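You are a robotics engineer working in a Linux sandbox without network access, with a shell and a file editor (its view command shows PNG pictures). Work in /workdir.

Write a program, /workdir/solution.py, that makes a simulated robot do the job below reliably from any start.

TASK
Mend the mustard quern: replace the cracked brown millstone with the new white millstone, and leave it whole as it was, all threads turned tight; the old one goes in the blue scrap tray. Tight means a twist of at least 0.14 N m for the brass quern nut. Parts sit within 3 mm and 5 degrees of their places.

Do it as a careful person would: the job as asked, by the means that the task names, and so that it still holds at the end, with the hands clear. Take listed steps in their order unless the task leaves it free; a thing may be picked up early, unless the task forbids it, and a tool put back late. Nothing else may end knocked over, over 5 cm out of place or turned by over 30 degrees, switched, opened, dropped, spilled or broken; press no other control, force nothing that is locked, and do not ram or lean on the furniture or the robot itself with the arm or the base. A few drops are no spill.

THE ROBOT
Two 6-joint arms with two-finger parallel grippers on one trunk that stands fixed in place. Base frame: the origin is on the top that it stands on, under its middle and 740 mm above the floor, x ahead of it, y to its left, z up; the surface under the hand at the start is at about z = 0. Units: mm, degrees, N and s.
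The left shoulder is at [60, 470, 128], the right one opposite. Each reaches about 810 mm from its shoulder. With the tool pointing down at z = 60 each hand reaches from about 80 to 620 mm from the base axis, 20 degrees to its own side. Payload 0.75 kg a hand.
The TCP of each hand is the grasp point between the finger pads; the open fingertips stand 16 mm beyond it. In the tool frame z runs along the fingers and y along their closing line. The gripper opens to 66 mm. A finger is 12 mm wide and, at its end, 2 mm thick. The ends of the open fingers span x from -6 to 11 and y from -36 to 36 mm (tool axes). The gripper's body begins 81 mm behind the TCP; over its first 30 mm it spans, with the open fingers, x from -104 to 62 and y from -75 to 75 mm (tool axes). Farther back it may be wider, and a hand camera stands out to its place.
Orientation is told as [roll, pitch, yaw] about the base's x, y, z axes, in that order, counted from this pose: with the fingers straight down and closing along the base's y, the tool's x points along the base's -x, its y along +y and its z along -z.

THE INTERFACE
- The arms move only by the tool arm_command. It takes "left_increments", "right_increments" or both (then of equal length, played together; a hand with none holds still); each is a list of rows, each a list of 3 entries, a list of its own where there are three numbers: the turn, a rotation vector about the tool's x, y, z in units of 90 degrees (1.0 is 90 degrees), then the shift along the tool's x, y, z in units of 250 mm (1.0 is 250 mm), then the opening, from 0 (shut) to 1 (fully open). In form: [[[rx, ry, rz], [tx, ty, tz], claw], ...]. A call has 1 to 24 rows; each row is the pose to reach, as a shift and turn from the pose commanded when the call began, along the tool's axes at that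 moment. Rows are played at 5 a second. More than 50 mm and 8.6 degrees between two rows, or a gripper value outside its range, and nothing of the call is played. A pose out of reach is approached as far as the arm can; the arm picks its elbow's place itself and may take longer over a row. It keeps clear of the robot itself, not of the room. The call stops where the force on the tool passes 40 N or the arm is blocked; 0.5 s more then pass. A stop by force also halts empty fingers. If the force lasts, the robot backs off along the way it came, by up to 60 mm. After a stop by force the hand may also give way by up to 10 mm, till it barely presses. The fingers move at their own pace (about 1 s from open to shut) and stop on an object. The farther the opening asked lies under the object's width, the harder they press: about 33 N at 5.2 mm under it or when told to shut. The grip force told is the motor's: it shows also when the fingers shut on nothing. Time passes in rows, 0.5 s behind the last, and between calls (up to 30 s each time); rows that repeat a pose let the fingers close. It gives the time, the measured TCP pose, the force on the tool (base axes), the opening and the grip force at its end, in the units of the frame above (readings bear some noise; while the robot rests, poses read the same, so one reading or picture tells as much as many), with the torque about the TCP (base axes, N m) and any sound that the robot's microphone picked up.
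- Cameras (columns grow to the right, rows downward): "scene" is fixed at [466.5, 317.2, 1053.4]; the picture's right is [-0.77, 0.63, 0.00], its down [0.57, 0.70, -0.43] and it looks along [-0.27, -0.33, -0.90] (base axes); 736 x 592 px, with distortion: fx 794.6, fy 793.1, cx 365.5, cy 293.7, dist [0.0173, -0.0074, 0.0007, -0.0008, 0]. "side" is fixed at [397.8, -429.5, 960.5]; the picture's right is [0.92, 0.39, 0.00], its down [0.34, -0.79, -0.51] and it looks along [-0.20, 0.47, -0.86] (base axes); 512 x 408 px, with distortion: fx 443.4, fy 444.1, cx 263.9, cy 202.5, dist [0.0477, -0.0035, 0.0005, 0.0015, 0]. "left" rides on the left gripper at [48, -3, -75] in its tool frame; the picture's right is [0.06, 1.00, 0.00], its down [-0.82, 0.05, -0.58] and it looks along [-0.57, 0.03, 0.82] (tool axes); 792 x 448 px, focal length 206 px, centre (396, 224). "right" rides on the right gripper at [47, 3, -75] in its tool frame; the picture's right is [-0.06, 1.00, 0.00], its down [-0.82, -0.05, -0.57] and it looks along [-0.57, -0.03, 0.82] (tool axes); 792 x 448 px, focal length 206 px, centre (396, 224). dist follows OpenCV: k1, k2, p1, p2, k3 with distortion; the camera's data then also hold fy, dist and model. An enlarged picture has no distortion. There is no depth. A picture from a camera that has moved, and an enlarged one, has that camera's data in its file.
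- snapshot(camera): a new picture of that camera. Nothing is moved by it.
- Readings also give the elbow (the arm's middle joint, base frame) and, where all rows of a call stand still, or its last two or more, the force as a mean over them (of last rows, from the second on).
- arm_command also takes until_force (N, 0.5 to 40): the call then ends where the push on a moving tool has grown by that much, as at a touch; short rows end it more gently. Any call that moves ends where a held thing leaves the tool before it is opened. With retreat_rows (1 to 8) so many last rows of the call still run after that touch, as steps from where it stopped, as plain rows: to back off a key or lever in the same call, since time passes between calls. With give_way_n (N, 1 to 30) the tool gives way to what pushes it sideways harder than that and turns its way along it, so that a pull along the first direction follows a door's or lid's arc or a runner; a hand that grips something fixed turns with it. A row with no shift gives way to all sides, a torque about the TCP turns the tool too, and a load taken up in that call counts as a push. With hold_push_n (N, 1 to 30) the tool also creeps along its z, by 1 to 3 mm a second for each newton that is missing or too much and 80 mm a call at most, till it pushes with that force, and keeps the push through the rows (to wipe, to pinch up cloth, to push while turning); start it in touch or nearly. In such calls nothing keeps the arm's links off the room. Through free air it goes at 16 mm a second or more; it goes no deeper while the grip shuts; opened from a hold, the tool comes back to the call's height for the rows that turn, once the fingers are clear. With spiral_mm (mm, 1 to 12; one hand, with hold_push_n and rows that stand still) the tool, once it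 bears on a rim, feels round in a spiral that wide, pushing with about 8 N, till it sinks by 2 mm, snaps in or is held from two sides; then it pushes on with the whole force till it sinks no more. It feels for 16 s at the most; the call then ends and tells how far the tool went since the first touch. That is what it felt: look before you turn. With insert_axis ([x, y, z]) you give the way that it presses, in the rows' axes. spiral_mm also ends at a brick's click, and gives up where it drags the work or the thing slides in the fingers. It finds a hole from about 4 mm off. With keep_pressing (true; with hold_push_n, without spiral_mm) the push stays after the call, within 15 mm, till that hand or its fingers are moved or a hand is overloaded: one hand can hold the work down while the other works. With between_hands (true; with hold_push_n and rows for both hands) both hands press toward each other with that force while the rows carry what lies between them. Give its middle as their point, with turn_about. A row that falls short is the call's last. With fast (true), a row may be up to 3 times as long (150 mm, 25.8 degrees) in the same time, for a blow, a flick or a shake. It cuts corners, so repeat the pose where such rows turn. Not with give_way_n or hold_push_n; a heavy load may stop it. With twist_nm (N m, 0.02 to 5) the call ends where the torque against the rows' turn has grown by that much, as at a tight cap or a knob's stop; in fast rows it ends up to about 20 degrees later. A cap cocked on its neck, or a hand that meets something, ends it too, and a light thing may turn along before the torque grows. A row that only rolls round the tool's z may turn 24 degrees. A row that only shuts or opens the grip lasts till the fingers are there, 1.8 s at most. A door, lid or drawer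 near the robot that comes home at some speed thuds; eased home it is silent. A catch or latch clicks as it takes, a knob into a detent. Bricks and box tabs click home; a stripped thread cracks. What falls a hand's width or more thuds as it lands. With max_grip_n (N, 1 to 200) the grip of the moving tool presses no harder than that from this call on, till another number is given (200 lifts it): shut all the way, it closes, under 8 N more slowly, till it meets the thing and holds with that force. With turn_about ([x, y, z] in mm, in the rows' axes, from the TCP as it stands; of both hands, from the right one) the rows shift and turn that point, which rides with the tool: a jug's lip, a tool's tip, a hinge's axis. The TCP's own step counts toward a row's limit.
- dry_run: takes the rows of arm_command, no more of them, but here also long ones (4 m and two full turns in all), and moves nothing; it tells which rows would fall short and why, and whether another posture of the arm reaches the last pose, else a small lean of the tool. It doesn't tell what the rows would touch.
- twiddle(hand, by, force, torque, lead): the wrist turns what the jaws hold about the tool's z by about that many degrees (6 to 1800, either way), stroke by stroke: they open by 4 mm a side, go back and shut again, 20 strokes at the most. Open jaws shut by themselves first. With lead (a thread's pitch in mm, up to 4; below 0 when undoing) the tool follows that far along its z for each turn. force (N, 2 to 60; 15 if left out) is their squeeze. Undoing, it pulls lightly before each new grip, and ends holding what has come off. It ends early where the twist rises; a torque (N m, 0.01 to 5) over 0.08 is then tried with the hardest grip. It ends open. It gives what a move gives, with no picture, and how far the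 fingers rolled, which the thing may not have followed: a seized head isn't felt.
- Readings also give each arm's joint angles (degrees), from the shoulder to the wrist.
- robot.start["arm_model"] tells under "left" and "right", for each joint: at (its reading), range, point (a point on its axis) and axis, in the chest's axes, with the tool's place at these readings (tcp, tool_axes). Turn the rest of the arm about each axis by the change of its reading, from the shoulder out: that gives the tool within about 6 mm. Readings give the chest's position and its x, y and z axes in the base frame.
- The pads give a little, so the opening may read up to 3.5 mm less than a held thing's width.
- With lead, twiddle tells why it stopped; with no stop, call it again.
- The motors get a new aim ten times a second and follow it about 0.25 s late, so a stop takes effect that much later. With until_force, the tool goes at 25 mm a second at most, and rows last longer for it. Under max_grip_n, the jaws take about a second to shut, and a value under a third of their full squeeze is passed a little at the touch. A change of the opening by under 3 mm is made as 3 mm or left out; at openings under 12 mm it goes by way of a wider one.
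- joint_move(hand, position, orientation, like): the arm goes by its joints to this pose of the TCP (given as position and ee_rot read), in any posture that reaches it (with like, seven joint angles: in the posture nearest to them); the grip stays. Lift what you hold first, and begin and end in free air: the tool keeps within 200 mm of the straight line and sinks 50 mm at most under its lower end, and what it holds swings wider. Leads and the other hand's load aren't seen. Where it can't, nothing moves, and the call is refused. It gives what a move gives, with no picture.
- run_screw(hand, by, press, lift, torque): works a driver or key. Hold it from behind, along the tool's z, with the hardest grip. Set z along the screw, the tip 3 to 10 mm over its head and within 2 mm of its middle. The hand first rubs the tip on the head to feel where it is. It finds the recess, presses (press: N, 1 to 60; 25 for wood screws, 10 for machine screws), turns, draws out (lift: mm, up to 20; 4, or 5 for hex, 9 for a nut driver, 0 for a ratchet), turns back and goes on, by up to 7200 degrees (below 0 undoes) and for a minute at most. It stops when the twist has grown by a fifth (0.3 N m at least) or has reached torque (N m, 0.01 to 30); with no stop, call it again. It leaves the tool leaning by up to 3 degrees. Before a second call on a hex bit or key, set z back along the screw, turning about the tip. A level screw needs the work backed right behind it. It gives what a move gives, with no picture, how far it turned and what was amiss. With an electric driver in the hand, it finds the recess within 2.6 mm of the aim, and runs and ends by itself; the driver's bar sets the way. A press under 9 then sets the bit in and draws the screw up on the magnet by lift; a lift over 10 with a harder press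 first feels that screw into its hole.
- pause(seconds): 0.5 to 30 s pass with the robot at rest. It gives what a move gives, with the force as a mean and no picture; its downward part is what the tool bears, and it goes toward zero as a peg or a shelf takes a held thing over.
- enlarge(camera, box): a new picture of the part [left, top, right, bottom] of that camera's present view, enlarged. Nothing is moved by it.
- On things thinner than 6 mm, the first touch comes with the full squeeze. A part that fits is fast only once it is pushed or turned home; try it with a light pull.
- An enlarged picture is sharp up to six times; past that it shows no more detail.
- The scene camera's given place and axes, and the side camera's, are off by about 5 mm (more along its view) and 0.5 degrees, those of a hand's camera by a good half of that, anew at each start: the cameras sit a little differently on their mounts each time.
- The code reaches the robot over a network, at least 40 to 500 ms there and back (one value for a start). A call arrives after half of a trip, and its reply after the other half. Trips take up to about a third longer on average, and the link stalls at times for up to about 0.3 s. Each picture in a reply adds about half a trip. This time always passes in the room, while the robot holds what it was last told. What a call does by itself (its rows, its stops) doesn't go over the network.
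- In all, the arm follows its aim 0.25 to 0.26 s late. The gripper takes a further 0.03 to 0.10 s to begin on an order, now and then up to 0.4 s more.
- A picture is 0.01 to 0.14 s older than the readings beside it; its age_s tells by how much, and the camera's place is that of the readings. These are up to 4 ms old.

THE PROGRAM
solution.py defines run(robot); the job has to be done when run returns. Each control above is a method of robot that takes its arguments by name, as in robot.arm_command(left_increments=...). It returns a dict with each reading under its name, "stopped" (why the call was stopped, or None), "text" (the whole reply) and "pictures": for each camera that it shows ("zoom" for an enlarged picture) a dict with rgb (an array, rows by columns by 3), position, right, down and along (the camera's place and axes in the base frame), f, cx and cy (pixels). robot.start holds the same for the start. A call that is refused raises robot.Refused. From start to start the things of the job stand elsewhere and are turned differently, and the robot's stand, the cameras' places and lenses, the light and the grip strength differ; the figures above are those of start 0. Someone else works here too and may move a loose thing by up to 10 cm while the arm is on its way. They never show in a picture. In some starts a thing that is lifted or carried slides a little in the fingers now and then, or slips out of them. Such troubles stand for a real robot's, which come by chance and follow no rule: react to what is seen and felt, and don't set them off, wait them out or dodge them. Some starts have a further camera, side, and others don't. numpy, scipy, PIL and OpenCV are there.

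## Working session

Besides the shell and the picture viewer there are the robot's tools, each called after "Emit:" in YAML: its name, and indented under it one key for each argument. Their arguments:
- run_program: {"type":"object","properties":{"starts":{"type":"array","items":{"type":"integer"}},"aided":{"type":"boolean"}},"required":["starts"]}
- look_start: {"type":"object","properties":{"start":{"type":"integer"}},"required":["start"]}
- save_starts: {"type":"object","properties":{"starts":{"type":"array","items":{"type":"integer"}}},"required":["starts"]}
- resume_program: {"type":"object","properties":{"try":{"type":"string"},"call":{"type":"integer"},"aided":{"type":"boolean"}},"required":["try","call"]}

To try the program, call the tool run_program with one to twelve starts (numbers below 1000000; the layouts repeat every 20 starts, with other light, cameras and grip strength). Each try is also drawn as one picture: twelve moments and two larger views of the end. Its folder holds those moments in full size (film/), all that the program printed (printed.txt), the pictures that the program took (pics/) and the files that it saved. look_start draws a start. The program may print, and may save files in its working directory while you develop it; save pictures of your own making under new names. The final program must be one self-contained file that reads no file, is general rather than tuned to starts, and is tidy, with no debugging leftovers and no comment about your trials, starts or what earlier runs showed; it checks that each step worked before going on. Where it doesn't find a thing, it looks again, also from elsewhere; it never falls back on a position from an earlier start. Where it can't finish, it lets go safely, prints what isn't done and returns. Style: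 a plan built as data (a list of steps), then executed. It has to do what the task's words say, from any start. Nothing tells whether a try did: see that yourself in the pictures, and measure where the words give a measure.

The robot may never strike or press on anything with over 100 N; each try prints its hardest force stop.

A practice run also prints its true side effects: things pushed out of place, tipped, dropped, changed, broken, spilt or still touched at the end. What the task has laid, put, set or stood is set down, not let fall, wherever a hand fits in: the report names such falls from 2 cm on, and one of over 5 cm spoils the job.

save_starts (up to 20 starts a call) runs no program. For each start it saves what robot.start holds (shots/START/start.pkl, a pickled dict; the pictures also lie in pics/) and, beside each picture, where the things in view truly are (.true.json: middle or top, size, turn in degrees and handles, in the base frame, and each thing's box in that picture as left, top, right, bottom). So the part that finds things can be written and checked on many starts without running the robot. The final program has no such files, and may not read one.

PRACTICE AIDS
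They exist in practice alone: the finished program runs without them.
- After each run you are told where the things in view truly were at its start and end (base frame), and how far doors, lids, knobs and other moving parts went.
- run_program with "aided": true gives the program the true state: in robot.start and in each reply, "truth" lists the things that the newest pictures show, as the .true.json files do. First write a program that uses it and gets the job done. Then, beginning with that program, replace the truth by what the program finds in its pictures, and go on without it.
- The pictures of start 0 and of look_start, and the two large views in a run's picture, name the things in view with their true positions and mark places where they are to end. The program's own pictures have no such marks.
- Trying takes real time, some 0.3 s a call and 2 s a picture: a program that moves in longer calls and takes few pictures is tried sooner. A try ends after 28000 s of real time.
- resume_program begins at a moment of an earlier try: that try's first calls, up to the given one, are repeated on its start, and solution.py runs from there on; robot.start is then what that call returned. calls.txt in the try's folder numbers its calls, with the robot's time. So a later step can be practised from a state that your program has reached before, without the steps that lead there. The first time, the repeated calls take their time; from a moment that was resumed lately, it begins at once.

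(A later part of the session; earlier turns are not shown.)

View /workdir/runs/052_start318/film.png

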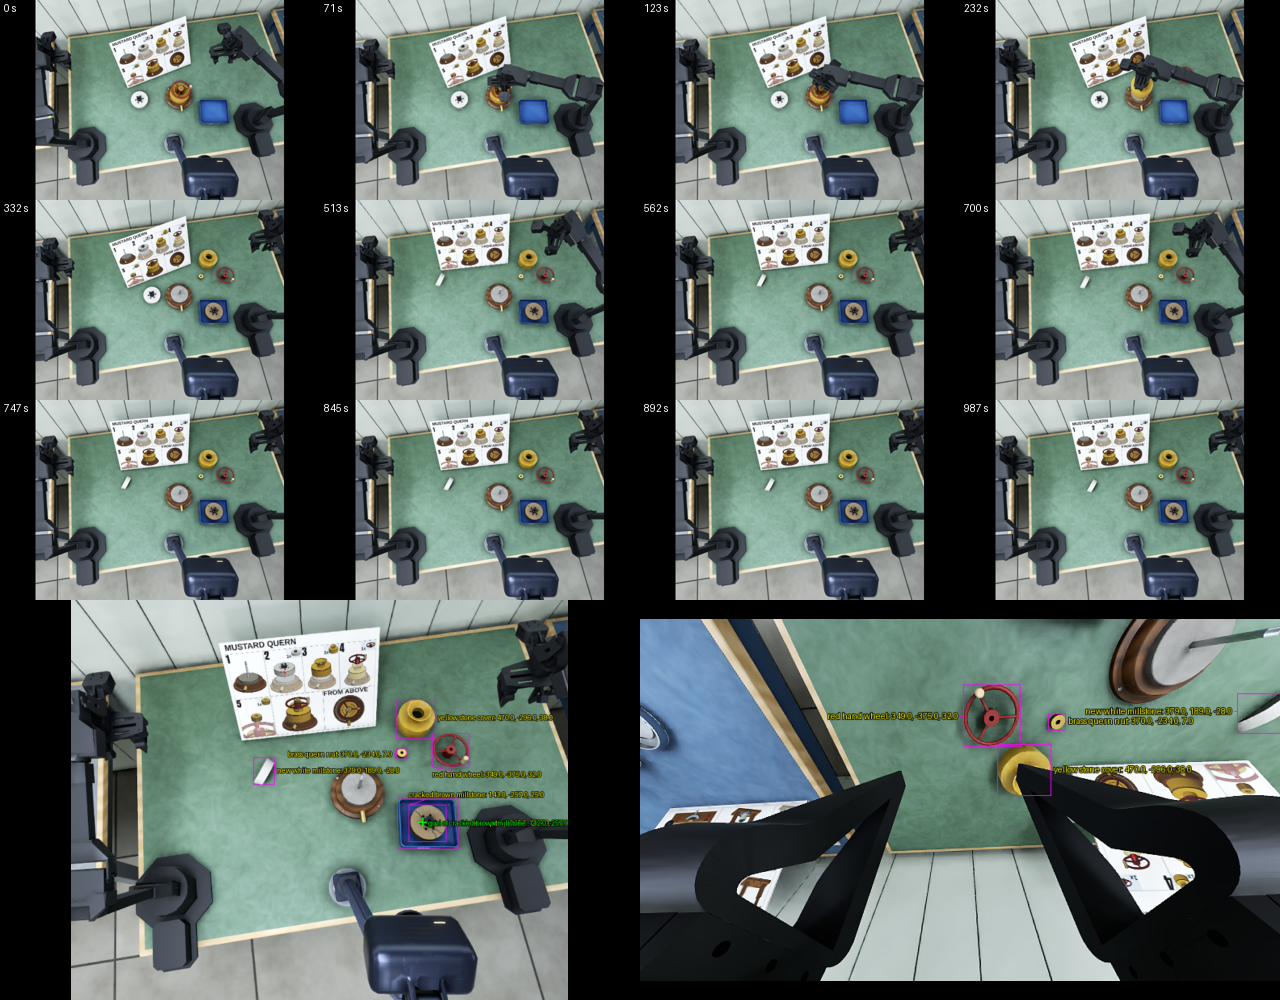

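```bash
cd /workdir; cat dev/h_job.py
```

```text
# ---------------------------------------------------------------- the parts

SPINDLE, THREAD, PITCH, TWIST = 136.0, 133.5, 1.25, 0.25
REACH = np.array([-150.0, -480.0]), np.array([540.0, 480.0])
SLIDES = [pose(), pose(6 * Z), *(pose(10 * Z, turn(angle * Y)) @ pose(-10 * Z) for angle in (-9, 9))]
ATTITUDES = np.array(attitudes(900))
TURNED_OVER = pose(NUT.height * Z, turn(180 * X))


class Part:
    """A loose thing: what it looks like, how it is held, and where it is.

    least: the fit of its pattern from which it counts as found; stances: the frames in which it stands on the table;
    seat: the height of its foot on the quern; entry: the height of its foot where it meets what guides it there;
    holds: tool poses in its own frame; openings: of the fingers to come, to hold, and as read while holding;
    pinches: more (hold, width) for when it lies askew; period: the turn after which it looks the same;
    load: its weight, in millstones.
    """

    def __init__(self, name, shape, pattern, least, stances=(pose(),), seat=0.0, entry=SPINDLE, holds=(),
                 openings=(0, 0, 0), pinches=(), period=0.0, load=0.0):
        self.name, self.shape, self.pattern, self.least, self.stances = name, shape, pattern, least, stances
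        self.seat, self.entry, self.holds, self.pinches, self.period, self.load = seat, entry, holds, pinches, period, load
        self.opening, self.squeeze, self.width = openings
        self.colour = pattern[0][0]
        self.hull = np.vstack([(0, 0, 0), *(circle(shape.radius, height, spacing=20)[0] for height in (0, shape.height))])
        self.frame = None
        self.mounted = self.askew = self.lost = self.has_fallen = False

    @property
    def place(self):
        return self.frame[:3, 3]

    @property
    def yaw(self):
        return bearing(self.frame[:3, 0])

    @property
    def post(self):
        if self.lost:
            return (*self.place[:2], self.shape.radius + 40, SPINDLE + self.shape.radius)
        points = carry(self.frame, self.hull)
        middle = points[:, :2].mean(0)
        return (*middle, norm(points[:, :2] - middle, axis=1).max(), points[:, 2].max())

    def freedom(self, shift, rise, yaw):
        return [shift, shift, rise, 0, 0, yaw if self.period else 0]

    def gape(self, width):
        """The fingers' opening on their way to a grip of some width; a part that lies askew may leave them little room."""
        return width + (self.opening - self.width) * (0.7 if self.askew else 1)

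    def over(self, hold, height):
        """The tool's pose on its way to a hold: from above or, if the part lies askew, along the fingers."""
        tool = self.frame @ hold
        return moved(tool, height * (-tool[:3, 2] if self.askew else Z))

    def stance_for(self, hold, width):
        """The most upright frame on the table for the part in a hold, and how much is wrong with that.

        A large part would roll away from a steep one; it rather stays the wrong way up, as low as it can lie.
        """
        ups, body, middle = ATTITUDES[:, 2, :3], filling(self.shape), middle_of(self.shape)
        foot = (ups @ body[::1 + len(body) // 3000].T).min(1)
        rise = np.maximum(0, foot + 2 - (ups @ carry(hold, hand_points(self.gape(width), 0, 5)).T).min(1))
        tilts = np.degrees(np.arccos(ups[:, 2].clip(-1, 1)))
        faults = np.where((tilts < 62) | (self.shape is NUT), tilts, 100 + 2 * (ups @ middle - foot))
        faults += 3 * rise + 200 * (rise > 10) + 200 * (ups @ hold[:3, 2] > -0.4)
        best = faults.argmin()
        return moved(ATTITUDES[best], [*-carry(ATTITUDES[best], middle)[:2], rise[best] - foot[best]]), faults[best]


def holds_from_above(height, yaws=range(0, 360, 15), offset=0.0, lean=0.0):
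    """Tool poses round a part's axis, which passes the offset along the tool's x; a lean adds to the reach."""
    return [pointing_down(Z * height, yaw) @ pose(axes=turn(-lean * Y)) @ pose(-offset * X) for yaw in yaws]


def pinches_about(frames, depths, width):
    """(hold, width) from every side, for fingers that shut along the y axes of some frames."""
    return [(frame @ pose(axes=turn(lean * Y)) @ pose([-3, 0, -depth]), width)
            for frame, lean, depth in product(frames, range(0, 360, 15), depths)]


def make_parts():
    """The nut, the wheel and the stones are gripped by their hubs, the cover from inside its neck."""
    def across(height, spacing):
        return [upright(height * Z, yaw) for yaw in range(0, 360, spacing)]

    def faces(height):
        return [pose(height * Z, turn(angle * X)) for angle in (-90, 90)]

    spokes = [upright(5 * heading(spoke) + 26 * Z, spoke + flip) for spoke in (0, 120, 240) for flip in (0, 180)]
    stone = dict(seat=48, openings=(48, 0, 27), period=60, load=1,
                 holds=holds_from_above(44.5, offset=2.5) + holds_from_above(46.5, offset=-0.7, lean=25),
                 pinches=pinches_about(across(34, 30), [11], 27) + pinches_about(faces(13), [42], 24))
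    return {
        "nut": Part("brass nut", NUT, NUT_PATTERN, 0.5, seat=126, holds=holds_from_above(18.5), openings=(40, 0, 26),
                    pinches=pinches_about(across(7, 15), [11, 13, 15], 26) + pinches_about(faces(7), [17, 21], 12), load=0.1),
        "wheel": Part("hand wheel", WHEEL, WHEEL_PATTERN, 0.35, seat=90, holds=holds_from_above(35, (60, 180, 300), -2),
                      openings=(44, 0, 27.5), pinches=pinches_about(spokes + across(10, 30), [11], 27.5), period=360, load=0.3),
        "cover": Part("cover", COVER, COVER_PATTERN, 0.55, seat=35, entry=74, holds=holds_from_above(72, offset=2.5),
                      openings=(15, 66, 24.5), load=0.35),
        "old stone": Part("cracked millstone", STONE, BROWN_PATTERN, 0.55, **stone),
        "new stone": Part("white millstone", STONE, WHITE_PATTERN, 0.55, **stone),
        "tray": Part("scrap tray", TRAY, TRAY_PATTERN, 0.45, [upright((0, 0, 0), yaw) for yaw in range(0, 180, 12)],
                     period=180),
    }


# ---------------------------------------------------------------- the workshop

class Workshop:
    """The robot, and what it knows about the table and the things on it."""

    HOVER, TURNING, GENTLY, SURE = 50.0, 36.0, 2.2, 0.15

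    def __init__(self, robot):
        self.robot, self.table, self.parts = robot, TableMap(), make_parts()
        self.arms = [Arm(robot, side, self.table) for side in ("left", "right")]
        self.room = Room(self.arms)
        self.cameras = [camera for camera in ("scene", "side") if camera in robot.start["pictures"]]
        self.scene = self.quern = None
        self.yaws, self.resting, self.eases, self.bad_spots, self.false_starts = {}, set(), {}, [], 0

    # ---- what is where

    def holder(self, part):
        return next((arm for arm in self.arms if arm.part is part), None)

    def standing(self, but=None):
        return [part for part in self.parts.values() if part is not but and part.frame is not None and not self.holder(part)]

    def on_quern(self, height, yaw=0.0):
        return upright(self.quern[:3, 3] + height * Z, yaw)

    def height_of(self, frame):
        return frame[2, 3] - self.quern[2, 3]

    def off_axis(self, frame):
        return norm(frame[:2, 3] - self.quern[:2, 3])

    def seats_of(self, part):
        """The frames in which a part sits on the quern as it did."""
        return [self.on_quern(part.seat, self.yaws.get(part.shape, 0.0) + extra)
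                for extra in np.arange(0, 360, 45 if part.shape is NUT else part.period or 360)]

    def posts(self, work=None):
        """The things on the table as posts, but for those at the place where a hand is to work.

        Till the table has been seen, anything may stand anywhere.
        """
        if self.scene is None:
            return [(0, 0, 2000, Leaflet.HEIGHT)]
        posts = [part.post for part in self.standing()]
        if self.quern is not None:
            posts += [(*self.quern[:2, 3], radius, top) for radius, top in ((82, 35), (105, 28), (51, 48), (5, SPINDLE))]
        return [post for post in posts if work is None or norm(work[:2, 3] - post[:2]) > post[2]]

    def neighbours(self, part, place=None):
        """The shapes round a part, or round another place where it may be."""
        place = part.place if place is None else place
        near = [other for other in self.standing(part) if norm((other.place - place)[:2]) < 130 + other.shape.radius]
        return [(other.shape, other.frame) for other in near if not other.lost] + [(BASE, self.quern)]

    # ---- looking

    def picture(self, camera="scene", box=None):
        """A picture of a fixed camera, or a part of it, with what the arms hide marked."""
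        if box is None:
            view = View(self.robot.snapshot(camera=camera)["pictures"][camera])
        else:
            view = View(self.robot.enlarge(camera=camera, box=box)["pictures"]["zoom"])
        for arm in self.arms:
            joints, cube = arm.chain.solve(arm.angles)[1], block(*[(-36, 36)] * 3)
            for link in ((1, 2), (2, 4), (4, 5)):
                view.hide((joints[link, None] + cube).reshape(-1, 3))
            for points in (HAND[HAND[:, 0] > -26], HAND[HAND[:, 0] < -26]):
                view.hide(carry(arm.tool, points))
            if arm.part:
                view.hide(carry(arm.held, arm.part.hull))
        keep_view(view)  # DEV
        return view

    def spot(self, part, view, span=None):
        """Look for a part by its colours, near its last place or everywhere.

        Returns its likeliest frame, and by how much the fit is better than needed.
        """
        low, high = REACH if span is None else (part.place[:2] - span, part.place[:2] + span)
        frame, fit = find_pattern(view, part.pattern, [pose(part.seat * Z)] if part.mounted else part.stances, low, high)
        log('  spot', part.name, frame[:3, 3], tilt_of(frame), fit)  # DEV
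        if part.shape is TRAY:
            frame = fit_outline(TRAY, frame, [view], part.freedom(6, 0, 7), reach=8)[0]
        elif part.frame is not None:
            frame = upright(frame[:3, 3], part.yaw)
        return frame, fit - part.least

    def glance(self):
        """Follow the loose things in a new picture of the scene camera."""
        view = self.picture()
        self.eases.clear()
        for part in self.standing():
            if not (part.mounted or part.askew or part.lost):
                frame, margin = self.spot(part, view, 130)
                if margin > self.SURE and norm(frame[:3, 3] - part.place) > 8:
                    part.frame = frame

    def lookouts(self):
        """Pictures of the whole table: from the fixed cameras with the arms aside, then from the hands."""
        for camera in self.cameras:
            self.withdraw()
            yield self.picture(camera)
        for x, y, yaw in ((290, 280, 0), (220, 130, 70), (90, 260, -60), (330, 400, 120), (60, 240, 110)):
            for arm in self.arms:
                arm.claw = arm.claw if arm.part else 1.0
                with suppress(Trouble):
                    self.go(arm, pointing_down([x, arm.sign * y, 250], bearing([x - 60, arm.sign * (y - 470)]) + arm.sign * yaw))
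                    yield arm.look()

    def search(self, part):
        """Find a part, looking from one place after another till it is seen for sure; else take the best find."""
        finds = []
        for view in self.lookouts():
            finds.append(self.spot(part, view))
            if finds[-1][1] > self.SURE:
                break
        frame, margin = max(finds, key=lambda find: find[1])
        if margin < 0:
            raise Trouble(f"the {part.name} is nowhere to be seen")
        part.frame = frame

    def views_of(self, place):
        """Pictures of a place from the scene camera and, from several sides, from the hands."""
        self.withdraw()
        self.glance()
        pixels = self.scene.project(place * [1, 1, 0] + block((-130, 130), (-130, 130), (0, 150)))
        low, high = np.clip([pixels.min(0), pixels.max(0)], 0, self.scene.size).astype(int)
        views = [self.picture(box=[*low.tolist(), *high.tolist()])] if (high - low).min() > 80 else []
        level = 190 + 45 * (norm(place[:2] - self.quern[:2, 3]) < 150)
        for arm in sorted(self.arms, key=lambda arm: norm(place - arm.chain.shoulder)):
            inward, arm.claw = unit((arm.chain.shoulder - place) * [1, 1, 0]), 1.0
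            for yaw in bearing(-inward) + np.array([-120, -40, 40, 120]):
                tools = [pointing_down(place * [1, 1, 0] + back * inward + (level - sink) * Z, yaw)
                         for back, sink in ((0, 0), (0, 20), (50, 20), (-50, 0), (100, 20))]
                tools = [tool for tool in tools if self.room.ease(arm, tool, 10, 0, self.posts(tool), 22) is not None]
                with suppress(Trouble, IndexError):
                    self.go(arm, tools[0])
                    views.append(arm.look())
            if len(views) > 3:
                break
        return views

    def lies_at(self, part, place):
        """Whether a lost part lies at a place, in whatever way. A nut looks the same from both ends."""
        views = self.views_of(place)
        if len(views) < 2:
            return False
        guess = self.seats_of(part)[0] if norm(place[:2] - self.quern[:2, 3]) < 60 else upright(place * [1, 1, 0])
        frame, merit = find_fallen(part.shape, part.colour, views, place, self.neighbours(part, place), [guess])
        if merit < 5.5:
            return False
        if part.shape is NUT and frame[:3, 2] @ part.frame[:3, 2] < 0:
            frame = frame @ TURNED_OVER
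        level, in_tray = tilt_of(frame) < 6, TRAY.outside((inverse(self.parts["tray"].frame) @ frame)[:3, 3]) < 0
        part.mounted = level and self.off_axis(frame) < 4 and self.height_of(frame) < part.seat + 12
        part.askew, part.lost = not (part.mounted or level and frame[2, 3] < 4 and not in_tray), False
        part.frame = frame if part.askew else upright(frame[:3, 3], bearing(frame[:3, 0]))
        log('  lies', part.name, frame[:3, 3], tilt_of(frame), 'mounted', part.mounted, 'askew', part.askew); truth(self.robot, True)  # DEV
        return True

    def hunt(self, part):
        """Find a lost part: where its colour shows on the table, where it was last, on the quern or in the tray."""
        part.lost, part.mounted, tried = True, False, []
        for view in self.lookouts():
            for shape, frame in [(BASE, self.quern), *((other.shape, other.frame) for other in self.standing(part))]:
                view.hide(carry(frame, filling(shape)))
            for frame in self.room.leaflets:
                view.hide(carry(frame, Leaflet.CORNERS))
            trace = find_trace(view, self.scene, part.colour, part.shape.radius, self.table, *REACH)
            log('  trace', trace)  # DEV
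            for place in (trace, part.place, self.on_quern(part.seat)[:3, 3], self.parts["tray"].place):
                if place is not None and all(norm((place - other)[:2]) > 70 for other in tried):
< truncated lines 285-538 >
...ame @ stance
        return None

    def lay_aside(self, arm, goals):
        """Put the held part on a free spot from which a hand can take it to one of the goals."""
        part = arm.part
        self.glance()
        takers = self.takers(part, goals) if goals else [(0, arm, None, inverse(arm.in_hand))]
        if not takers:
            raise Trouble(f"no hand can take the {part.name} to its place")
        frame = self.free_spot(arm, takers)
        if frame is None:
            list(self.lookouts())
            raise Trouble(f"there is no free spot for the {part.name}")
        self.bad_spots.append((*frame[:2, 3], 25, 50))
        if not self.set_down(arm, frame):
            raise Trouble(f"the spot for the {part.name} is taken")
        self.bad_spots.pop()
        if part.lost or not self.examine(arm, part):
            self.hunt(part)

    def bring(self, part, goals):
        """Get a part into a hand that can take it to one of the goals. Returns the arm and that goal."""
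        for _ in range(6):
            arm = self.holder(part) or self.pick(part, goals)
            entry = self.easiest([arm], part, goals, [inverse(arm.in_hand)])
            if entry and not part.askew:
                return arm, entry[2]
            self.lay_aside(arm, goals)
        raise Trouble(f"no hand can take the {part.name} to its place")

    # ---- the spindle

    def aim(self, arm, yaw):
        """Hold a part just over its guide on the spindle. Returns the tool's pose for any height of the part."""
        def tool_at(height):
            return self.on_quern(height, yaw) @ inverse(arm.in_hand)

        self.go(arm, tool_at(SPINDLE + 16))
        self.measure_in_hand(arm)
        arm.move(tool_at(arm.part.entry + 10), step=12)
        arm.settle(tool_at(arm.part.entry + 4), 0.6, 6, step=3)
        self.check_grip(arm)
        tell(arm, 'over'); truth(self.robot)  # DEV
        return tool_at

    def lower(self, arm, tool_at, height, enough, step=GENTLY):
        """Lower the held part toward a height, rubbing it round where it catches. Returns whether it got low enough."""
        for radius in (0, 3, 5):
            if radius:
                caught = self.height_of(arm.held)
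                if arm.adrift:
                    arm.move(tool_at(caught + 15), step=6)
                    arm.move(tool_at(caught + 1), step=self.GENTLY, learn=False)
                arm.spiral(tool_at(caught - 4), radius)
            arm.move(tool_at(height), step=step, learn=False)
            self.check_grip(arm)
            if self.height_of(arm.held) > enough:
                self.measure_in_hand(arm)
            tell(arm, 'lowered %.1f' % self.height_of(arm.held)); truth(self.robot)  # DEV
            if self.height_of(arm.held) < enough:
                return True
        return False

    def swing(self, arm, height):
        """The widest range of yaws through which a hand can roll over the spindle."""
        place, posts = self.on_quern(height)[:3, 3], self.posts(self.quern)
        middle = bearing(place - arm.chain.shoulder)
        runs, run = [], []
        for yaw in middle + np.arange(-150, 151, 10):
            angles = arm.posture(pointing_down(place, yaw))
            run = run + [yaw] if angles is not None and self.room.clearance(arm, angles, posts) > 14 else []
            runs.append(run)
        run = max(runs, key=len)
        if len(run) < 7:
            return None
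        spare = max(0, run[-1] - run[0] - 220) / 2
        return run[0] + spare, run[-1] - spare

    def turner(self):
        """The arm that turns the nut best, and its range of yaws."""
        found = [(self.swing(arm, SPINDLE + self.HOVER + 20), arm) for arm in self.arms]
        found = [(norm(self.quern[:3, 3] - arm.chain.shoulder), arm, *yaws) for yaws, arm in found if yaws]
        if not found:
            raise Trouble("no hand can turn the nut")
        return min(found, key=lambda entry: entry[0])[1:]

    def nut_height(self, arm, nut):
        """Look at the nut from above and take its height from its size and place in the picture."""
        view = arm.look()
        frame, share = fit_outline(NUT, nut.frame, [view], [0.7, 0.7, 6, 0, 0, 0], reach=7)
        log('  nut seen', frame[:3, 3] - self.quern[:3, 3], nut.place[2] - self.quern[2, 3], share)  # DEV
        if share < 0.55:
            raise Trouble("the nut is not on the spindle")
        return self.height_of(frame)

    def come_over_nut(self, arm, nut, yaw):
        arm.claw = self.TURNING / arm.OPENING
        self.go(arm, pointing_down(nut.place + 45 * Z, yaw))
        self.nut_height(arm, nut)

    def stroke(self, arm, nut, start, end, **options):
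        """Grip the nut and turn it from one yaw to another. Returns False where the twist stopped that."""
        arm.settle(pointing_down(nut.place + 20 * Z, start), 1.3, 2, step=8)
        before = arm.angles[5]
        through = arm.roll(end - start, 0, **options)
        if abs(arm.width - nut.width) > 4:
            arm.grip(self.TURNING)
            raise Trouble("the fingers missed the nut")
        height = self.height_of(nut.frame) + PITCH * (before - arm.angles[5]) / 360
        nut.frame = self.on_quern(np.clip(height, nut.seat, THREAD))
        return through

    def comes_off(self, arm, slack=0.0):
        """Pull at the gripped nut till it rises or the pull is felt; if the thread holds it, ease off again."""
        home, height = arm.sent, arm.tool[2, 3]
        for pull in (8, 13):
            arm.play([moved(home, (pull + slack) * Z)] * 2)
            tell(arm, 'pulled %.1f' % (arm.tool[2, 3] - height)); truth(self.robot, only='nut wheel')  # DEV
            if arm.tool[2, 3] > height + 4:
                return True
            if arm.force[2] < -10:
                break
        arm.play([moved(home, slack * Z)])
        return False

    def nip_up(self, arm, friction):
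        """Turn the gripped nut on in small steps till the twist is reached. Returns the highest twist felt."""
        felt = []
        while len(felt) < 18 and max(felt, default=0) < TWIST:
            arm.play([arm.sent @ pose(axes=turn(2 * Z))] * 5)
            felt.append(arm.torque[2] - friction)
        log('  nip', friction, np.array(felt)); truth(self.robot, only='nut wheel')  # DEV
        return max(felt)

    # ---- the steps of the plan

    def look_over(self):
        """Map the table and find the quern, the new stone, the tray and the leaflet."""
        self.withdraw()
        self.scene = scene = self.picture()
        width, height = (int(size) // 2 for size in scene.size)
        for left in (0, width):
            for top in (0, height):
                self.table.add(self.picture(box=[left, top, left + width, top + height]))
        found = [find_leaflet(scene, *zone) for zone in (([-350, -400], [-80, 400]), ([330, -400], [750, 400]))]
        self.room.leaflets = [frame for frame, fit in found if fit >= np.clip(max(fit for _, fit in found), 0.35, 0.6)]
        self.parts["wheel"].mounted = True
        for part in (self.parts[name] for name in ("wheel", "new stone", "tray")):
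            part.frame, margin = self.spot(part, scene)
            if margin < self.SURE:
                part.frame = None
                self.search(part)
        self.quern = upright(self.parts["wheel"].place * [1, 1, 0])
        for part in (self.parts[name] for name in ("nut", "wheel", "cover", "old stone")):
            part.frame, part.mounted = self.on_quern(part.seat), True

    def measure_quern(self):
        """Calibrate the working arm and measure the spindle's place and the wheel's turn from several sides."""
        arm, first, last = self.turner()
        nut, wheel = self.parts["nut"], self.parts["wheel"]
        inward = unit((arm.chain.shoulder - self.quern[:3, 3]) * [1, 1, 0])
        views = []
        for back, height, yaw in ((130, 240, (first + last) / 2), (0, 215, last), (0, 190, (first + last) / 2), (0, 185, first)):
            self.go(arm, pointing_down(self.quern[:3, 3] + back * inward + height * Z, yaw))
            views.append(arm.look())
        if arm.calibration.sightings < 3:
            raise Trouble("the hand camera cannot make out the table")
        top, share = fit_outline(NUT, nut.frame, views[1:], [5, 5, 1, 0, 0, 0], reach=7)
        frame = moved(top, (wheel.seat - nut.seat) * Z)
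        frame = self.find_knob(arm, frame @ upright((0, 0, 0), spoke_turn(views, frame)), [self.scene, *views], False)
        frame, other = fit_outline(WHEEL, frame, views[1:], [1, 1, 2, 0, 0, 3], [(NUT, top)])
        log('  quern', top[:3, 3], share, frame[:3, 3], bearing(frame[:3, 0]), other, first, last)  # DEV
        if min(share, other) < 0.55:
            raise Trouble("the quern does not look as it should")
        self.yaws[WHEEL] = bearing(frame[:3, 0])
        self.quern = upright([*top[:2, 3], (top[2, 3] - nut.seat + frame[2, 3] - wheel.seat) / 2], self.yaws[WHEEL])
        for part in self.standing():
            if part.mounted:
                part.frame = self.seats_of(part)[0]

    def undo(self, nut):
        """Unscrew the nut stroke by stroke, till a light pull lifts it. One that has fallen back on is pulled first."""
        if nut.lost:
            self.hunt(nut)
        if not nut.mounted:
            return
        arm, first, last = self.turner()
        self.come_over_nut(arm, nut, first)
        for end in [first] * nut.has_fallen + [last] * int(3600 / (last - first)):
            self.stroke(arm, nut, first, end)
            in_hand = inverse(arm.tool) @ nut.frame
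            if self.comes_off(arm):
                nut.frame = arm.tool @ in_hand
                return self.lift(arm, nut)
            arm.roll(first - end, self.TURNING)
        raise Trouble("the nut does not come off")

    def take_off(self, part):
        """Take a part off the quern and stand it on the table."""
        for _ in range(5):
            if part.lost:
                self.hunt(part)
            if not (self.holder(part) or part.mounted or part.askew):
                return
            self.lay_aside(self.holder(part) or self.pick(part, self.seats_of(part)), self.seats_of(part))
        raise Trouble(f"the {part.name} does not stand upright")

    def scrap(self, stone):
        """Take the old stone off and set it in the tray."""
        tray = self.parts["tray"]

        def places():
            return [upright([*tray.place[:2], TRAY.FLOOR], yaw) for yaw in range(0, 360, 30)]

        if STONE not in self.yaws:
            self.approach(stone, places())
            self.yaws[STONE] = stone.yaw
        for _ in range(4):
            self.bring(stone, places())
            self.glance()
            arm, goal = self.bring(stone, places())
            if self.set_down(arm, goal, tray):
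                break
            self.search(tray)
        else:
            raise Trouble("the stone does not go into the tray")
        if not self.examine(arm, stone) or norm(stone.place - goal[:3, 3]) > 15:
            raise Trouble("the stone does not lie in the tray")

    def mount(self, part):
        """Slide a part down the spindle onto its seat."""
        arm, seat = self.bring(part, self.seats_of(part))
        tool_at = self.aim(arm, bearing(seat[:3, 0]))
        for height, enough, step in ((part.entry - 8, part.entry - 3, self.GENTLY), (part.seat + 7, part.seat + 13, 3.5)):
            if not self.lower(arm, tool_at, height, enough, step):
                raise Trouble(f"the {part.name} did not go on")
        if part.shape is STONE:
            self.measure_in_hand(arm)
        if not self.lower(arm, tool_at, part.seat - 3, part.seat + 3):
            raise Trouble(f"the {part.name} did not go down to its seat")
        self.let_go(arm, seat[2, 3], True)
        seen = self.examine(arm, part)
        shift, vector = gap(seat, part.frame)
        if not seen or norm(shift[:2]) > 2.8 or shift[2] > 3.5 or part.shape is WHEEL and norm(vector) > 4:
            raise Trouble(f"the {part.name} does not sit as it should")

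    def start_nut(self, nut):
        """Press the nut on the spindle's tip and turn it till the thread holds it.

        The thread takes it one way up only: one that has fallen, and slides over it or fails again, is turned over.
        """
        arm, _ = self.bring(nut, self.seats_of(nut))
        yaws = self.swing(arm, SPINDLE + 35)
        if yaws is None:
            raise Trouble("the hand has no room to turn the nut")
        first, last = yaws
        tool_at = self.aim(arm, last - bearing(-arm.in_hand[0, :3]))
        self.lower(arm, tool_at, THREAD - 4, THREAD + 1.6)
        arm.roll(first - last, 0, 15, twist_nm=0.2)
        self.check_grip(arm)
        slid_over = self.height_of(arm.held) < THREAD - 1
        if self.comes_off(arm, 3):
            self.false_starts += 2 if slid_over else 1
            if nut.has_fallen and self.false_starts > 1:
                self.lay_aside(arm, self.seats_of(nut))
                nut.frame, nut.askew, self.false_starts = nut.frame @ TURNED_OVER, True, 0
            raise Trouble("the thread did not take the nut")
        arm.grip(self.TURNING)
        nut.frame = self.on_quern(THREAD - PITCH * (last - first) / 360)
        arm.part, nut.mounted = None, True

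    def tighten(self, nut):
        """Run the nut down and turn it tight."""
        arm, first, last = self.turner()
        self.come_over_nut(arm, nut, last)
        wound, running = arm.angles[5], []
        for _ in range(int(3600 / (last - first))):
            through = self.stroke(arm, nut, last, first, pace=12, twist_nm=0.12)
            tell(arm, 'stroke'); truth(self.robot, only='nut wheel')  # DEV
            if through:
                running.append(arm.torque[2])
            elif self.nip_up(arm, np.clip(np.median(running or [0.05]), 0, 0.12)) > 0.8 * TWIST:
                break
            arm.roll(arm.angles[5] - wound, self.TURNING)
        else:
            raise Trouble("the nut does not get tight")
        arm.grip(self.TURNING)
        arm.move(moved(arm.tool, 30 * Z), step=14)
        if self.nut_height(arm, nut) > nut.seat + 3.5:
            raise Trouble("the nut is tight, but not down on the wheel")

    def withdraw(self):
        for arm in self.arms:
            self.rest(arm)

    def give_up(self):
        """Put down what is held, on a free spot or else where it is, and take the hands away."""
        for arm in self.arms:
            for _ in range(2):
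                with suppress(Exception):
                    if arm.part:
                        self.lay_aside(arm, [])
            with suppress(Exception):
                if arm.part:
                    arm.move(moved(arm.tool, -arm.held[2, 3] * Z), step=self.GENTLY, learn=False, until_force=20)
                    self.let_go(arm, arm.held[2, 3])
            with suppress(Exception):
                self.rest(arm)
```

```bash
cd /workdir; sed -n 283,540p dev/h_job.py
```

```text
            for place in (trace, part.place, self.on_quern(part.seat)[:3, 3], self.parts["tray"].place):
                if place is not None and all(norm((place - other)[:2]) > 70 for other in tried):
                    tried.append(place)
                    if self.lies_at(part, place):
                        return
        raise Trouble(f"the {part.name} is nowhere to be seen")

    def find_knob(self, arm, frame, views, known):
        """A wheel's frame turned to the spoke that bears the knob; while that is in doubt, the hand looks again."""
        sense = np.sign(arm.angles[5] or 1)
        for _ in range(3):
            signs = knob_signs(views, frame) + [0.6 * known, 0, 0]
            log('  knob', signs)  # DEV
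            if np.diff(np.sort(signs))[-1] > 0.4:
                break
            with suppress(Trouble):
                self.go(arm, moved(arm.tool, vector=50 * sense * Z))
            views = views + [arm.look()]
        return frame @ upright((0, 0, 0), 120 * np.argmax(signs))

    def examine(self, arm, part):
        """See with the hand camera whether a part is there and, unless it lies askew, measure it anew."""
        view, before, others = arm.look(), part.frame, self.neighbours(part)
        if part.askew:
            return fit_outline(part.shape, before, [view], [2, 2, 2, 3, 3, 3], others, 3)[1] > 0.55
        spotted, margin = (None, -1) if part.mounted else self.spot(part, view, 130)
        freedom = part.freedom(5, 5 if part.mounted or part.shape is STONE else 0.5, 5)
        frame, share = measure(part.shape, before if margin < 0 else spotted, [view], freedom, others, 6)
        log('  examine', part.name, frame[:3, 3], bearing(frame[:3, 0]), tilt_of(frame), share)  # DEV
        if share < (0.7 if margin < 0 and not part.mounted else 0.55):
            return False
        shift, vector = gap(before, frame)
        part.frame = frame
        if part.shape is WHEEL:
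            part.frame = self.find_knob(arm, frame, [view], norm(shift) < 8 and norm(vector) < 20)
        return True

    # ---- getting about

    def rest(self, arm):
        if arm.side not in self.resting:
            self.travel(arm, arm.home)
            self.resting.add(arm.side)

    def go(self, arm, goal):
        """Travel to a pose, with the other arm out of the way."""
        for other in self.arms:
            if other is not arm:
                self.rest(other)
        self.resting.discard(arm.side)
        self.travel(arm, goal)

    def travel(self, arm, goal):
        """Follow a free route to a pose. An arm that does not get through goes back the way it came."""
        self.eases.clear()
        lines = self.room.route(arm, goal, self.posts())
        arrived = arm.follow(lines)
        self.check_grip(arm)
        if not arrived:
            way = np.vstack(lines)
            arm.follow([[arm.angles, *way[:norm(way - arm.angles, axis=1).argmin()][::-1]]])
            raise Trouble(f"the {arm.side} arm was stopped on its way")

    def rise_from(self, frame):
        """How far a part has to be lifted from a place before it is free."""
        return max(self.HOVER, SPINDLE + 15 - self.height_of(frame)) if self.off_axis(frame) < 10 else self.HOVER

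    def ease(self, arm, part, frame, hold):
        key = (arm.side, part.load, *np.round(frame @ hold, 2).ravel())
        if key not in self.eases:
            self.eases[key] = self.room.ease(arm, frame @ hold, self.rise_from(frame), part.load, self.posts(frame))
        return self.eases[key]

    def easiest(self, arms, part, frames, holds):
        """The easiest of some arms, frames of a part and holds on it, as (ease, arm, frame, hold); None if none will do."""
        found = [(self.ease(arm, part, frame, hold), arm, frame, hold) for arm, frame, hold in product(arms, frames, holds)]
        return max((entry for entry in found if entry[0] is not None), key=lambda entry: entry[0], default=None)

    # ---- picking up

    def check_grip(self, arm):
        part = arm.part
        if part and abs(arm.width - arm.span) > 5:
            part.frame, arm.part = upright(arm.held[:3, 3], bearing(arm.held[:3, 0])), None
            part.lost = part.has_fallen = True
            arm.grip(part.gape(arm.span))
            raise Trouble(f"the {part.name} slipped out of the fingers")

    def measure_in_hand(self, arm):
        """See how the part sits in the fingers, where it may have slid or swung. Returns whether it was seen."""
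        self.check_grip(arm)
        part, views, best = arm.part, [arm.look()], 0.55
        if part.shape is NUT:
            views.append(arm.close_up(views[0], carry(arm.held, part.hull)))
        for in_hand in [change @ arm.in_hand for change in SLIDES]:
            frame, share = measure(part.shape, arm.tool @ in_hand, views[-1:], [3, 3, 4, 4, 4, 4 if part.period else 0], reach=5)
            log('  in hand', part.name, (inverse(arm.tool) @ frame)[:3, 3], turn_of(frame @ inverse(upright((0, 0, 0), bearing(frame[:3, 0])))), share)  # DEV
            if share > best:
                arm.in_hand, best = inverse(arm.tool) @ frame, share
            if best > 0.78:
                break
        return best > 0.55

    def takers(self, part, goals):
        """The arms and holds with which a part can be put at one of the goals, as easiest() gives them."""
        holds = part.holds[::2] if len(part.holds) > 3 else part.holds
        return [entry for entry in (self.easiest([arm], part, goals, [hold]) for arm, hold in product(self.arms, holds)) if entry]

    def choose_hold(self, part, goals):
        """The arm, hold and width for picking a part up, if possible such that it can go straight to a goal."""
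        both = [(self.ease(arm, part, part.frame, hold), there, arm, hold) for there, arm, _, hold in self.takers(part, goals)]
        found = [(here + there + 15 * (arm.side not in self.resting), arm, hold) for here, there, arm, hold in both if here is not None]
        found = found or [entry[:2] + entry[3:] for entry in [self.easiest(self.arms, part, [part.frame], part.holds)] if entry]
        if not found:
            part.askew = not part.mounted
            return self.choose_pinch(part)
        return (*max(found, key=lambda entry: entry[0])[1:], part.width)

    def choose_pinch(self, part):
        """The arm, hold and width for a part that lies askew: with room for the fingers, and so that it can be righted."""
        clutter, found = Clutter(self.neighbours(part)), []
        posts = [post for post in self.posts() if norm(part.place[:2] - post[:2]) > post[2] + part.shape.radius + 30]
        for number, (hold, width) in enumerate([(hold, part.width) for hold in part.holds] + list(part.pinches)):
            tool, back = part.over(hold, 0), part.over(hold, self.HOVER)
            if tilt_of(tool) < 125 or (number >= len(part.holds)
                                       and part.shape.contains(carry(hold, hand_points(width + 6, 0, 3))).any()):
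                continue
            hand = hand_points(part.gape(width), 4, 5)
            room = min(clutter.distance(carry(frame, hand), 4).min() for frame in (tool, moved(tool, 12 * Z), back, moved(back, 25 * Z)))
            if room > -0.6:
                merit = 6 * min(room, 3) - 0.6 * part.stance_for(hold, width)[1] + 2 * (hold[:3, 3] - middle_of(part.shape)) @ hold[:3, 2]
                found.append((merit, hold, width))
        choices = []
        for (merit, hold, width), arm in product(sorted(found, key=lambda entry: -entry[0])[:150], self.arms):
            eases = [self.room.ease(arm, part.over(hold, height), 25, part.load, posts) for height in (0, self.HOVER)]
            if None not in eases:
                choices.append((merit + 0.4 * min(eases), arm, hold, width))
        if not choices:
            part.lost = True
            raise Trouble(f"no hand can get at the {part.name}")
        best = max(choices, key=lambda entry: entry[0]); log('  pinch', len(found), len(choices), best[0], best[1].side, 'w', best[3], 'lean %.0f' % (180 - tilt_of(part.frame @ best[2])), 'rel %.0f' % (180 - tilt_of(best[2])), 'stance %.0f' % tilt_of(part.stance_for(*best[2:])[0]), 'room', clutter.distance(carry(part.frame @ best[2], hand_points(part.gape(best[3]), 4, 5)), 10).min())  # DEV
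        return max(choices, key=lambda entry: entry[0])[1:]

    def approach(self, part, goals):
        """Bring an open hand over a part, following it if it has been moved. Returns the arm, the hold and its width."""
        for _ in range(6):
            if part.lost:
                self.hunt(part)
            arm, hold, width = self.choose_pinch(part) if part.askew else self.choose_hold(part, goals)
            arm.claw = part.gape(width) / arm.OPENING
            self.go(arm, part.over(hold, self.HOVER))
            part.lost = not self.examine(arm, part)
            if not part.askew:
                hold = min(part.holds, key=lambda hold: norm(gap(arm.tool, part.frame @ hold)[1]))
            shift, vector = gap(arm.tool, part.over(hold, self.HOVER))
            if not part.lost and norm(shift) < 25 and norm(vector) < 12 and arm.calibration.sightings > 2:
                return arm, hold, width
        raise Trouble(f"the hand did not get to the {part.name}")

    def reach_for(self, arm, part, hold):
        """Bring the open fingers round a part, and see that it is still there."""
        for height, tolerance, step in ((20, 1.5, 16), (0, 1.0, 6)):
            if not arm.settle(part.over(hold, height), tolerance, 2, step=step):
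                raise Trouble(f"the hand met something at the {part.name}")
            view = arm.look(height > 0)
            if not part.askew:
                frame, share = fit_outline(part.shape, part.frame, [view], part.freedom(2, 0.5, 3), self.neighbours(part))
                log('  reach', part.name, frame[:3, 3], share)  # DEV
                if share < 0.55 or norm(gap(part.frame, frame)[0]) > 3.5:
                    raise Trouble(f"the {part.name} has been moved")
                part.frame = frame

    def lift(self, arm, part):
        """Lift the part that the fingers have shut on till it is free."""
        arm.part, arm.in_hand, arm.span = part, inverse(arm.tool) @ part.frame, arm.width
        rise, part.mounted = self.rise_from(part.frame) if part.mounted else 30, False
        lifted = arm.move(moved(arm.tool, rise * Z), step=14)
        self.check_grip(arm)
        if not lifted or not (self.measure_in_hand(arm) or part.askew):
            raise Trouble(f"the {part.name} did not come up as it should")

    def pick(self, part, goals):
        arm, hold, width = self.approach(part, goals)
        self.reach_for(arm, part, hold)
        arm.grip(part.squeeze)
        tell(arm, 'gripped'); truth(self.robot)  # DEV
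        if abs(arm.width - width) > 4:
            arm.grip(part.gape(width))
            arm.move(part.over(hold, self.HOVER), step=14)
            part.lost = True
            raise Trouble(f"the fingers missed the {part.name}")
        self.lift(arm, part)
        return arm

    # ---- putting down

    def let_go(self, arm, level, mounted=False):
        """Open the fingers and draw them back. A part that is let go askew will settle in a way of its own."""
        part, frame = arm.part, arm.held
        tell(arm, 'letting go'); truth(self.robot)  # DEV
        arm.grip(part.gape(arm.span))
        part.frame = frame if part.askew else upright([*frame[:2, 3], level], bearing(frame[:3, 0]))
        arm.part, part.mounted, part.lost = None, mounted, part.askew
        arm.move(moved(arm.tool, -(part.shape.radius + 30) * arm.tool[:3, 2] if part.askew else self.HOVER * Z), step=14)

    def is_ready(self, arm, goal, tray):
        """Whether the pictures show what should lie at the held part's goal: the tray if given, or the bare table."""
        view = arm.look(locate=False)
        view.hide(carry(arm.held, arm.part.hull * [1.05, 1.05, 1]))
        if tray:
            misfits = tray_misfit(view, tray.frame), tray_misfit(self.picture(), tray.frame)
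            log('  tray misfit', np.array(misfits))  # DEV
            return misfits[0] < 0.12 and misfits[1] < 0.25
        share = share_of(view, "table", goal[:3, 3] * [1, 1, 0], arm.part.shape.radius + 12)
        log('  surface', share)  # DEV
        return share > 0.8

    def set_down(self, arm, goal, tray=None):
        """Put the held part on the table or in a tray. Returns False, still holding it, if that is not ready for it."""
        level = TRAY.FLOOR if tray else 0.0
        self.go(arm, moved(goal, 48 * Z) @ inverse(arm.in_hand))
        self.measure_in_hand(arm)
        if not self.is_ready(arm, goal, tray):
            return False
        lowest = carry(goal @ inverse(arm.in_hand), FINGERTIPS)[:, 2].min()
        goal = moved(goal, max(0, level + 1.5 - lowest) * Z)
        for height, step in ((12, 8), (-2.5, self.GENTLY)):
            arm.move(moved(goal, height * Z) @ inverse(arm.in_hand), step=step, learn=height > 0)
            self.check_grip(arm)
        if arm.held[2, 3] > goal[2, 3] + 9:
            return False
        self.let_go(arm, level)
        return True

    def free_spot(self, arm, takers):
        """A frame on the bare table for the held part, with room round it and well within the reach of a taker."""
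        part, hold = arm.part, inverse(arm.in_hand)
        stance = part.stance_for(hold, arm.span)[0] if part.askew else pose()
        spots, bare, mapped = self.table.spots(part.shape.radius + 10)
        room = self.room.distance(arm, spots + 5 * Z, self.posts() + self.bad_spots) - part.shape.radius
        stretch = np.min([norm((spots - taker.chain.shoulder)[:, :2], axis=1) for _, taker, _, _ in takers], axis=0)
        wanted = 110 if part.askew else 70
        cost = (norm((spots - arm.tool[:3, 3])[:, :2], axis=1) + 2.5 * np.maximum(0, wanted - room) + 200 * (1 - mapped)
                + 1.5 * np.maximum(0, wanted - 30 + part.shape.radius - bare) + 2 * np.maximum(0, stretch - 440)
                + 8 * np.maximum(0, stretch - 530) + 2 * np.maximum(0, 240 - norm(spots, axis=1)))
        for (least_room, least_ease), index in product(((20, 10), (10, -50)), np.argsort(cost)):
            near = [entry for entry in takers if norm(spots[index] - entry[1].chain.shoulder) < entry[1].chain.reach + 60]
            if room[index] < least_room or not near or norm(spots[index] - arm.chain.shoulder) > arm.chain.reach + 60:
                continue
            frames = [upright(spots[index], yaw) for yaw in range(0, 360, 30)]
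            found = [(self.ease(arm, part, frame @ stance, hold), frame) for frame in frames]
            for ease, frame in sorted((entry for entry in found if entry[0] is not None), key=lambda entry: -entry[0]):
                if (ease > least_ease - 30 * part.askew
                        and any(self.ease(taker, part, frame, other) is not None for _, taker, _, other in near)):
                    log('  spot chosen', frame[:3, 3], room[index], ease, mapped[index], tilt_of(stance))  # DEV
                    return frame @ stance
        return None
```

```bash
cd /workdir; cat dev/z_plan.py; cat build.sh; cat rl.sh; cat dev/resume.txt; ./build.sh dev/z_plan.py; wc -l solution.py
```

```text
# ---------------------------------------------------------------- the plan

ATTEMPTS = 10


def make_plan():
    """The job as a list of (what is done, the Workshop's method, the part it is done to)."""
    return [
        ("look over the table", Workshop.look_over, None),
        ("measure the quern", Workshop.measure_quern, None),
        ("unscrew the nut", Workshop.undo, "nut"),
        ("lay the nut aside", Workshop.take_off, "nut"),
        ("take the hand wheel off", Workshop.take_off, "wheel"),
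        ("take the cover off", Workshop.take_off, "cover"),
        ("put the cracked millstone in the scrap tray", Workshop.scrap, "old stone"),
        ("put the white millstone on", Workshop.mount, "new stone"),
        ("put the cover back", Workshop.mount, "cover"),
        ("put the hand wheel back", Workshop.mount, "wheel"),
        ("start the nut on its thread", Workshop.start_nut, "nut"),
        ("turn the nut tight", Workshop.tighten, "nut"),
        ("take the hands away", Workshop.withdraw, None),
    ]


def carry_out(shop, title, action, name):
    """Do one step, trying again where it goes wrong. Returns whether it was done."""
    log('#####', title)  # DEV
    for _ in range(ATTEMPTS):
        try:
            action(shop, *([shop.parts[name]] if name else []))
            return True
        except Exception as trouble:
            log('!!! TROUBLE', trouble, '' if isinstance(trouble, Trouble) else __import__('traceback').format_exc()); truth(shop.robot, True)  # DEV
            save_state((shop, shop.number), shop.robot, f'c{shop.robot.n}')  # DEV
            print(f"{title}: {trouble}")
    return False


def run(robot):
    robot = Counted(robot); state = resumed(robot)  # DEV
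    shop, plan = Workshop(robot), make_plan()  # FINAL
    shop, plan = state[0] if state else Workshop(robot), make_plan()  # DEV
    for number, step in enumerate(plan):
        if state and number < state[1]: continue  # DEV
        shop.number = number  # DEV
        if not carry_out(shop, *step):
            shop.give_up()
            print("Not done:", "; ".join(title for title, _, _ in plan[number:]))
            return
        truth(robot); save_state((shop, number + 1), robot, number + 1)  # DEV
    print("The quern is mended.")
#!/bin/sh
# build.sh tail.py : dev build (with logging); build.sh final : the tidy program
cd /workdir
if [ "$1" = final ]; then cat dev/a_geo.py $(ls dev/[b-h]_*.py) dev/z_plan.py | grep -v '# DEV$' | sed 's/  # FINAL$//' > solution.py
else cat dev/a_geo.py dev/devlog.py $(ls dev/[b-h]_*.py) "$@" | grep -v '# FINAL$' > solution.py; fi
python3 -m py_compile solution.py
#!/bin/sh
# rl.sh run [from] : recovery log
sed -n "/${2:-.}/,\$p" runs/$1/log.txt | grep -E "${3:-TROUBLE|GREMLIN|####|lies|pinch|trace|chosen|gripped|letting|STOP}" | sed 's/  */ /g' | cut -c1-${W:-130}
/workdir/runs/037_start107/state_c81.pkl
/workdir/runs/037_start108/state_c78.pkl
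/workdir/runs/037_start100/state_c77.pkl
/workdir/runs/038_start123/state_c106.pkl
/workdir/runs/038_start132/state_c98.pkl
/workdir/runs/038_start122/state_c144.pkl
/workdir/runs/038_start121/state_c108.pkl
/workdir/runs/038_start130/state_c104.pkl
/workdir/runs/038_start134/state_c95.pkl
/workdir/runs/050_start309/state_c78.pkl
/workdir/runs/041_start145/state_c255.pkl
2312 solution.py
```

Emit:
run_program:
  starts: [318,320]
  aided: true

```text
start 318: the program ran to its end; ended at 656 s after 311 calls; force stops 1, the hardest at 40 N; side effects: none; picture: runs/053_start318/film.png
truly, at the start (base frame, mm): new white millstone middle [278.0, 152.0, 21.0], turned -147.0 degrees; yellow stone cover middle [268.0, -80.0, 73.0], turned -90.0 degrees; red hand wheel middle [268.0, -81.0, 122.0], turned -90.0 degrees; brass quern nut middle [268.0, -80.0, 133.0], turned -90.0 degrees; cracked brown millstone middle [268.0, -80.0, 69.0], turned -90.0 degrees; quern scrap top [142.0, -258.0, 4.0], turned -99.0 degrees; blue scrap tray middle [142.0, -258.0, 15.0], turned -99.0 degrees; quern leaflet middle [510.0, 34.0, 133.0], turned -76.0 degrees
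truly, at the end (base frame, mm): new white millstone middle [268.0, -79.0, 69.0], turned -150.0 degrees; yellow stone cover middle [268.0, -81.0, 73.0], turned -91.0 degrees; red hand wheel middle [268.0, -82.0, 122.0], turned -90.0 degrees; brass quern nut middle [268.0, -80.0, 133.0], turned -30.0 degrees; cracked brown millstone middle [144.0, -257.0, 25.0], turned -90.0 degrees; quern scrap top [142.0, -257.0, 4.0], turned -99.0 degrees; blue scrap tray middle [142.0, -257.0, 15.0], turned -99.0 degrees
The quern is mended.

start 320: the program ran to its end; ended at 609 s after 297 calls; force stops 0; side effects: none; picture: runs/053_start320/film.png
truly, at the start (base frame, mm): new white millstone middle [147.0, -279.0, 21.0], turned 156.0 degrees; yellow stone cover middle [182.0, -70.0, 73.0], turned 90.0 degrees; red hand wheel middle [182.0, -69.0, 122.0], turned 90.0 degrees; brass quern nut middle [182.0, -70.0, 133.0], turned 90.0 degrees; cracked brown millstone middle [182.0, -70.0, 69.0], turned 90.0 degrees; quern scrap top [233.0, 105.0, 4.0], turned 60.0 degrees
truly, at the end (base frame, mm): new white millstone middle [182.0, -70.0, 69.0], turned 150.0 degrees; yellow stone cover middle [182.0, -71.0, 73.0], turned 90.0 degrees; red hand wheel middle [182.0, -68.0, 122.0], turned 91.0 degrees; brass quern nut middle [182.0, -70.0, 133.0], turned 125.0 degrees; cracked brown millstone middle [234.0, 104.0, 25.0], turned 120.0 degrees; quern scrap top [233.0, 104.0, 4.0], turned 60.0 degrees
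The quern is mended.
```

```bash
cd /workdir; wc -l runs/052_start318/calls.txt; sed -n 1,6p runs/052_start318/calls.txt | cut -c1-200; awk 'NR>=135 && NR<=215' runs/052_start318/calls.txt | cut -c1-150; ls runs/052_start318/pics | wc -l; ls runs/052_start318/film
```

```text
350 runs/052_start318/calls.txt
1 3.2 s arm_command
2 6.9 s arm_command
3 7.0 s snapshot
4 7.2 s enlarge
5 7.5 s enlarge
6 8.0 s enlarge
135 266.6 s snapshot
136 268.1 s arm_command
137 271.7 s arm_command
138 271.9 s snapshot
139 272.4 s snapshot
140 277.7 s arm_command
141 277.9 s snapshot
142 278.4 s snapshot
143 278.6 s snapshot
144 281.6 s arm_command
145 284.8 s arm_command
146 286.2 s arm_command
147 288.6 s arm_command
148 288.8 s snapshot
149 294.2 s arm_command
150 299.7 s arm_command
151 301.4 s arm_command
152 301.5 s snapshot
153 304.9 s arm_command
154 305.0 s snapshot
155 307.4 s arm_command
156 307.5 s snapshot
157 310.0 s arm_command
158 310.1 s snapshot
159 312.9 s arm_command
160 314.6 s arm_command
161 314.7 s snapshot
162 316.2 s arm_command
163 318.3 s arm_command
164 318.4 s snapshot
165 322.2 s arm_command
166 323.9 s arm_command
167 329.4 s arm_command
168 331.6 s arm_command
169 331.7 s snapshot
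170 332.0 s snapshot
171 332.6 s enlarge
172 338.2 s arm_command
173 342.5 s arm_command
174 342.6 s snapshot
175 348.5 s arm_command
176 348.6 s snapshot
177 354.2 s arm_command
178 354.4 s snapshot
179 360.1 s arm_command
180 360.2 s snapshot
181 385.4 s arm_command
182 388.6 s arm_command
183 388.7 s snapshot
184 391.2 s arm_command
185 392.8 s arm_command
186 393.0 s snapshot
187 395.7 s arm_command
188 397.1 s arm_command
189 397.2 s snapshot
190 398.8 s arm_command
191 400.8 s arm_command
192 400.9 s snapshot
193 405.1 s arm_command
194 406.7 s arm_command
195 412.2 s arm_command
196 415.2 s arm_command
197 415.3 s snapshot
198 415.6 s snapshot
199 416.2 s enlarge
200 421.8 s arm_command
201 426.8 s arm_command
202 426.9 s snapshot
203 432.3 s arm_command
204 432.4 s snapshot
205 437.9 s arm_command
206 438.1 s snapshot
207 444.0 s arm_command
208 444.1 s snapshot
209 466.9 s arm_command
210 468.3 s arm_command
211 468.4 s snapshot
212 469.0 s enlarge
213 474.4 s arm_command
214 474.5 s snapshot
215 480.0 s arm_command
288
00_0s.png
01_71s.png
02_123s.png
03_232s.png
04_332s.png
05_513s.png
06_562s.png
07_700s.png
08_747s.png
09_845s.png
10_892s.png
11_987s.png
```

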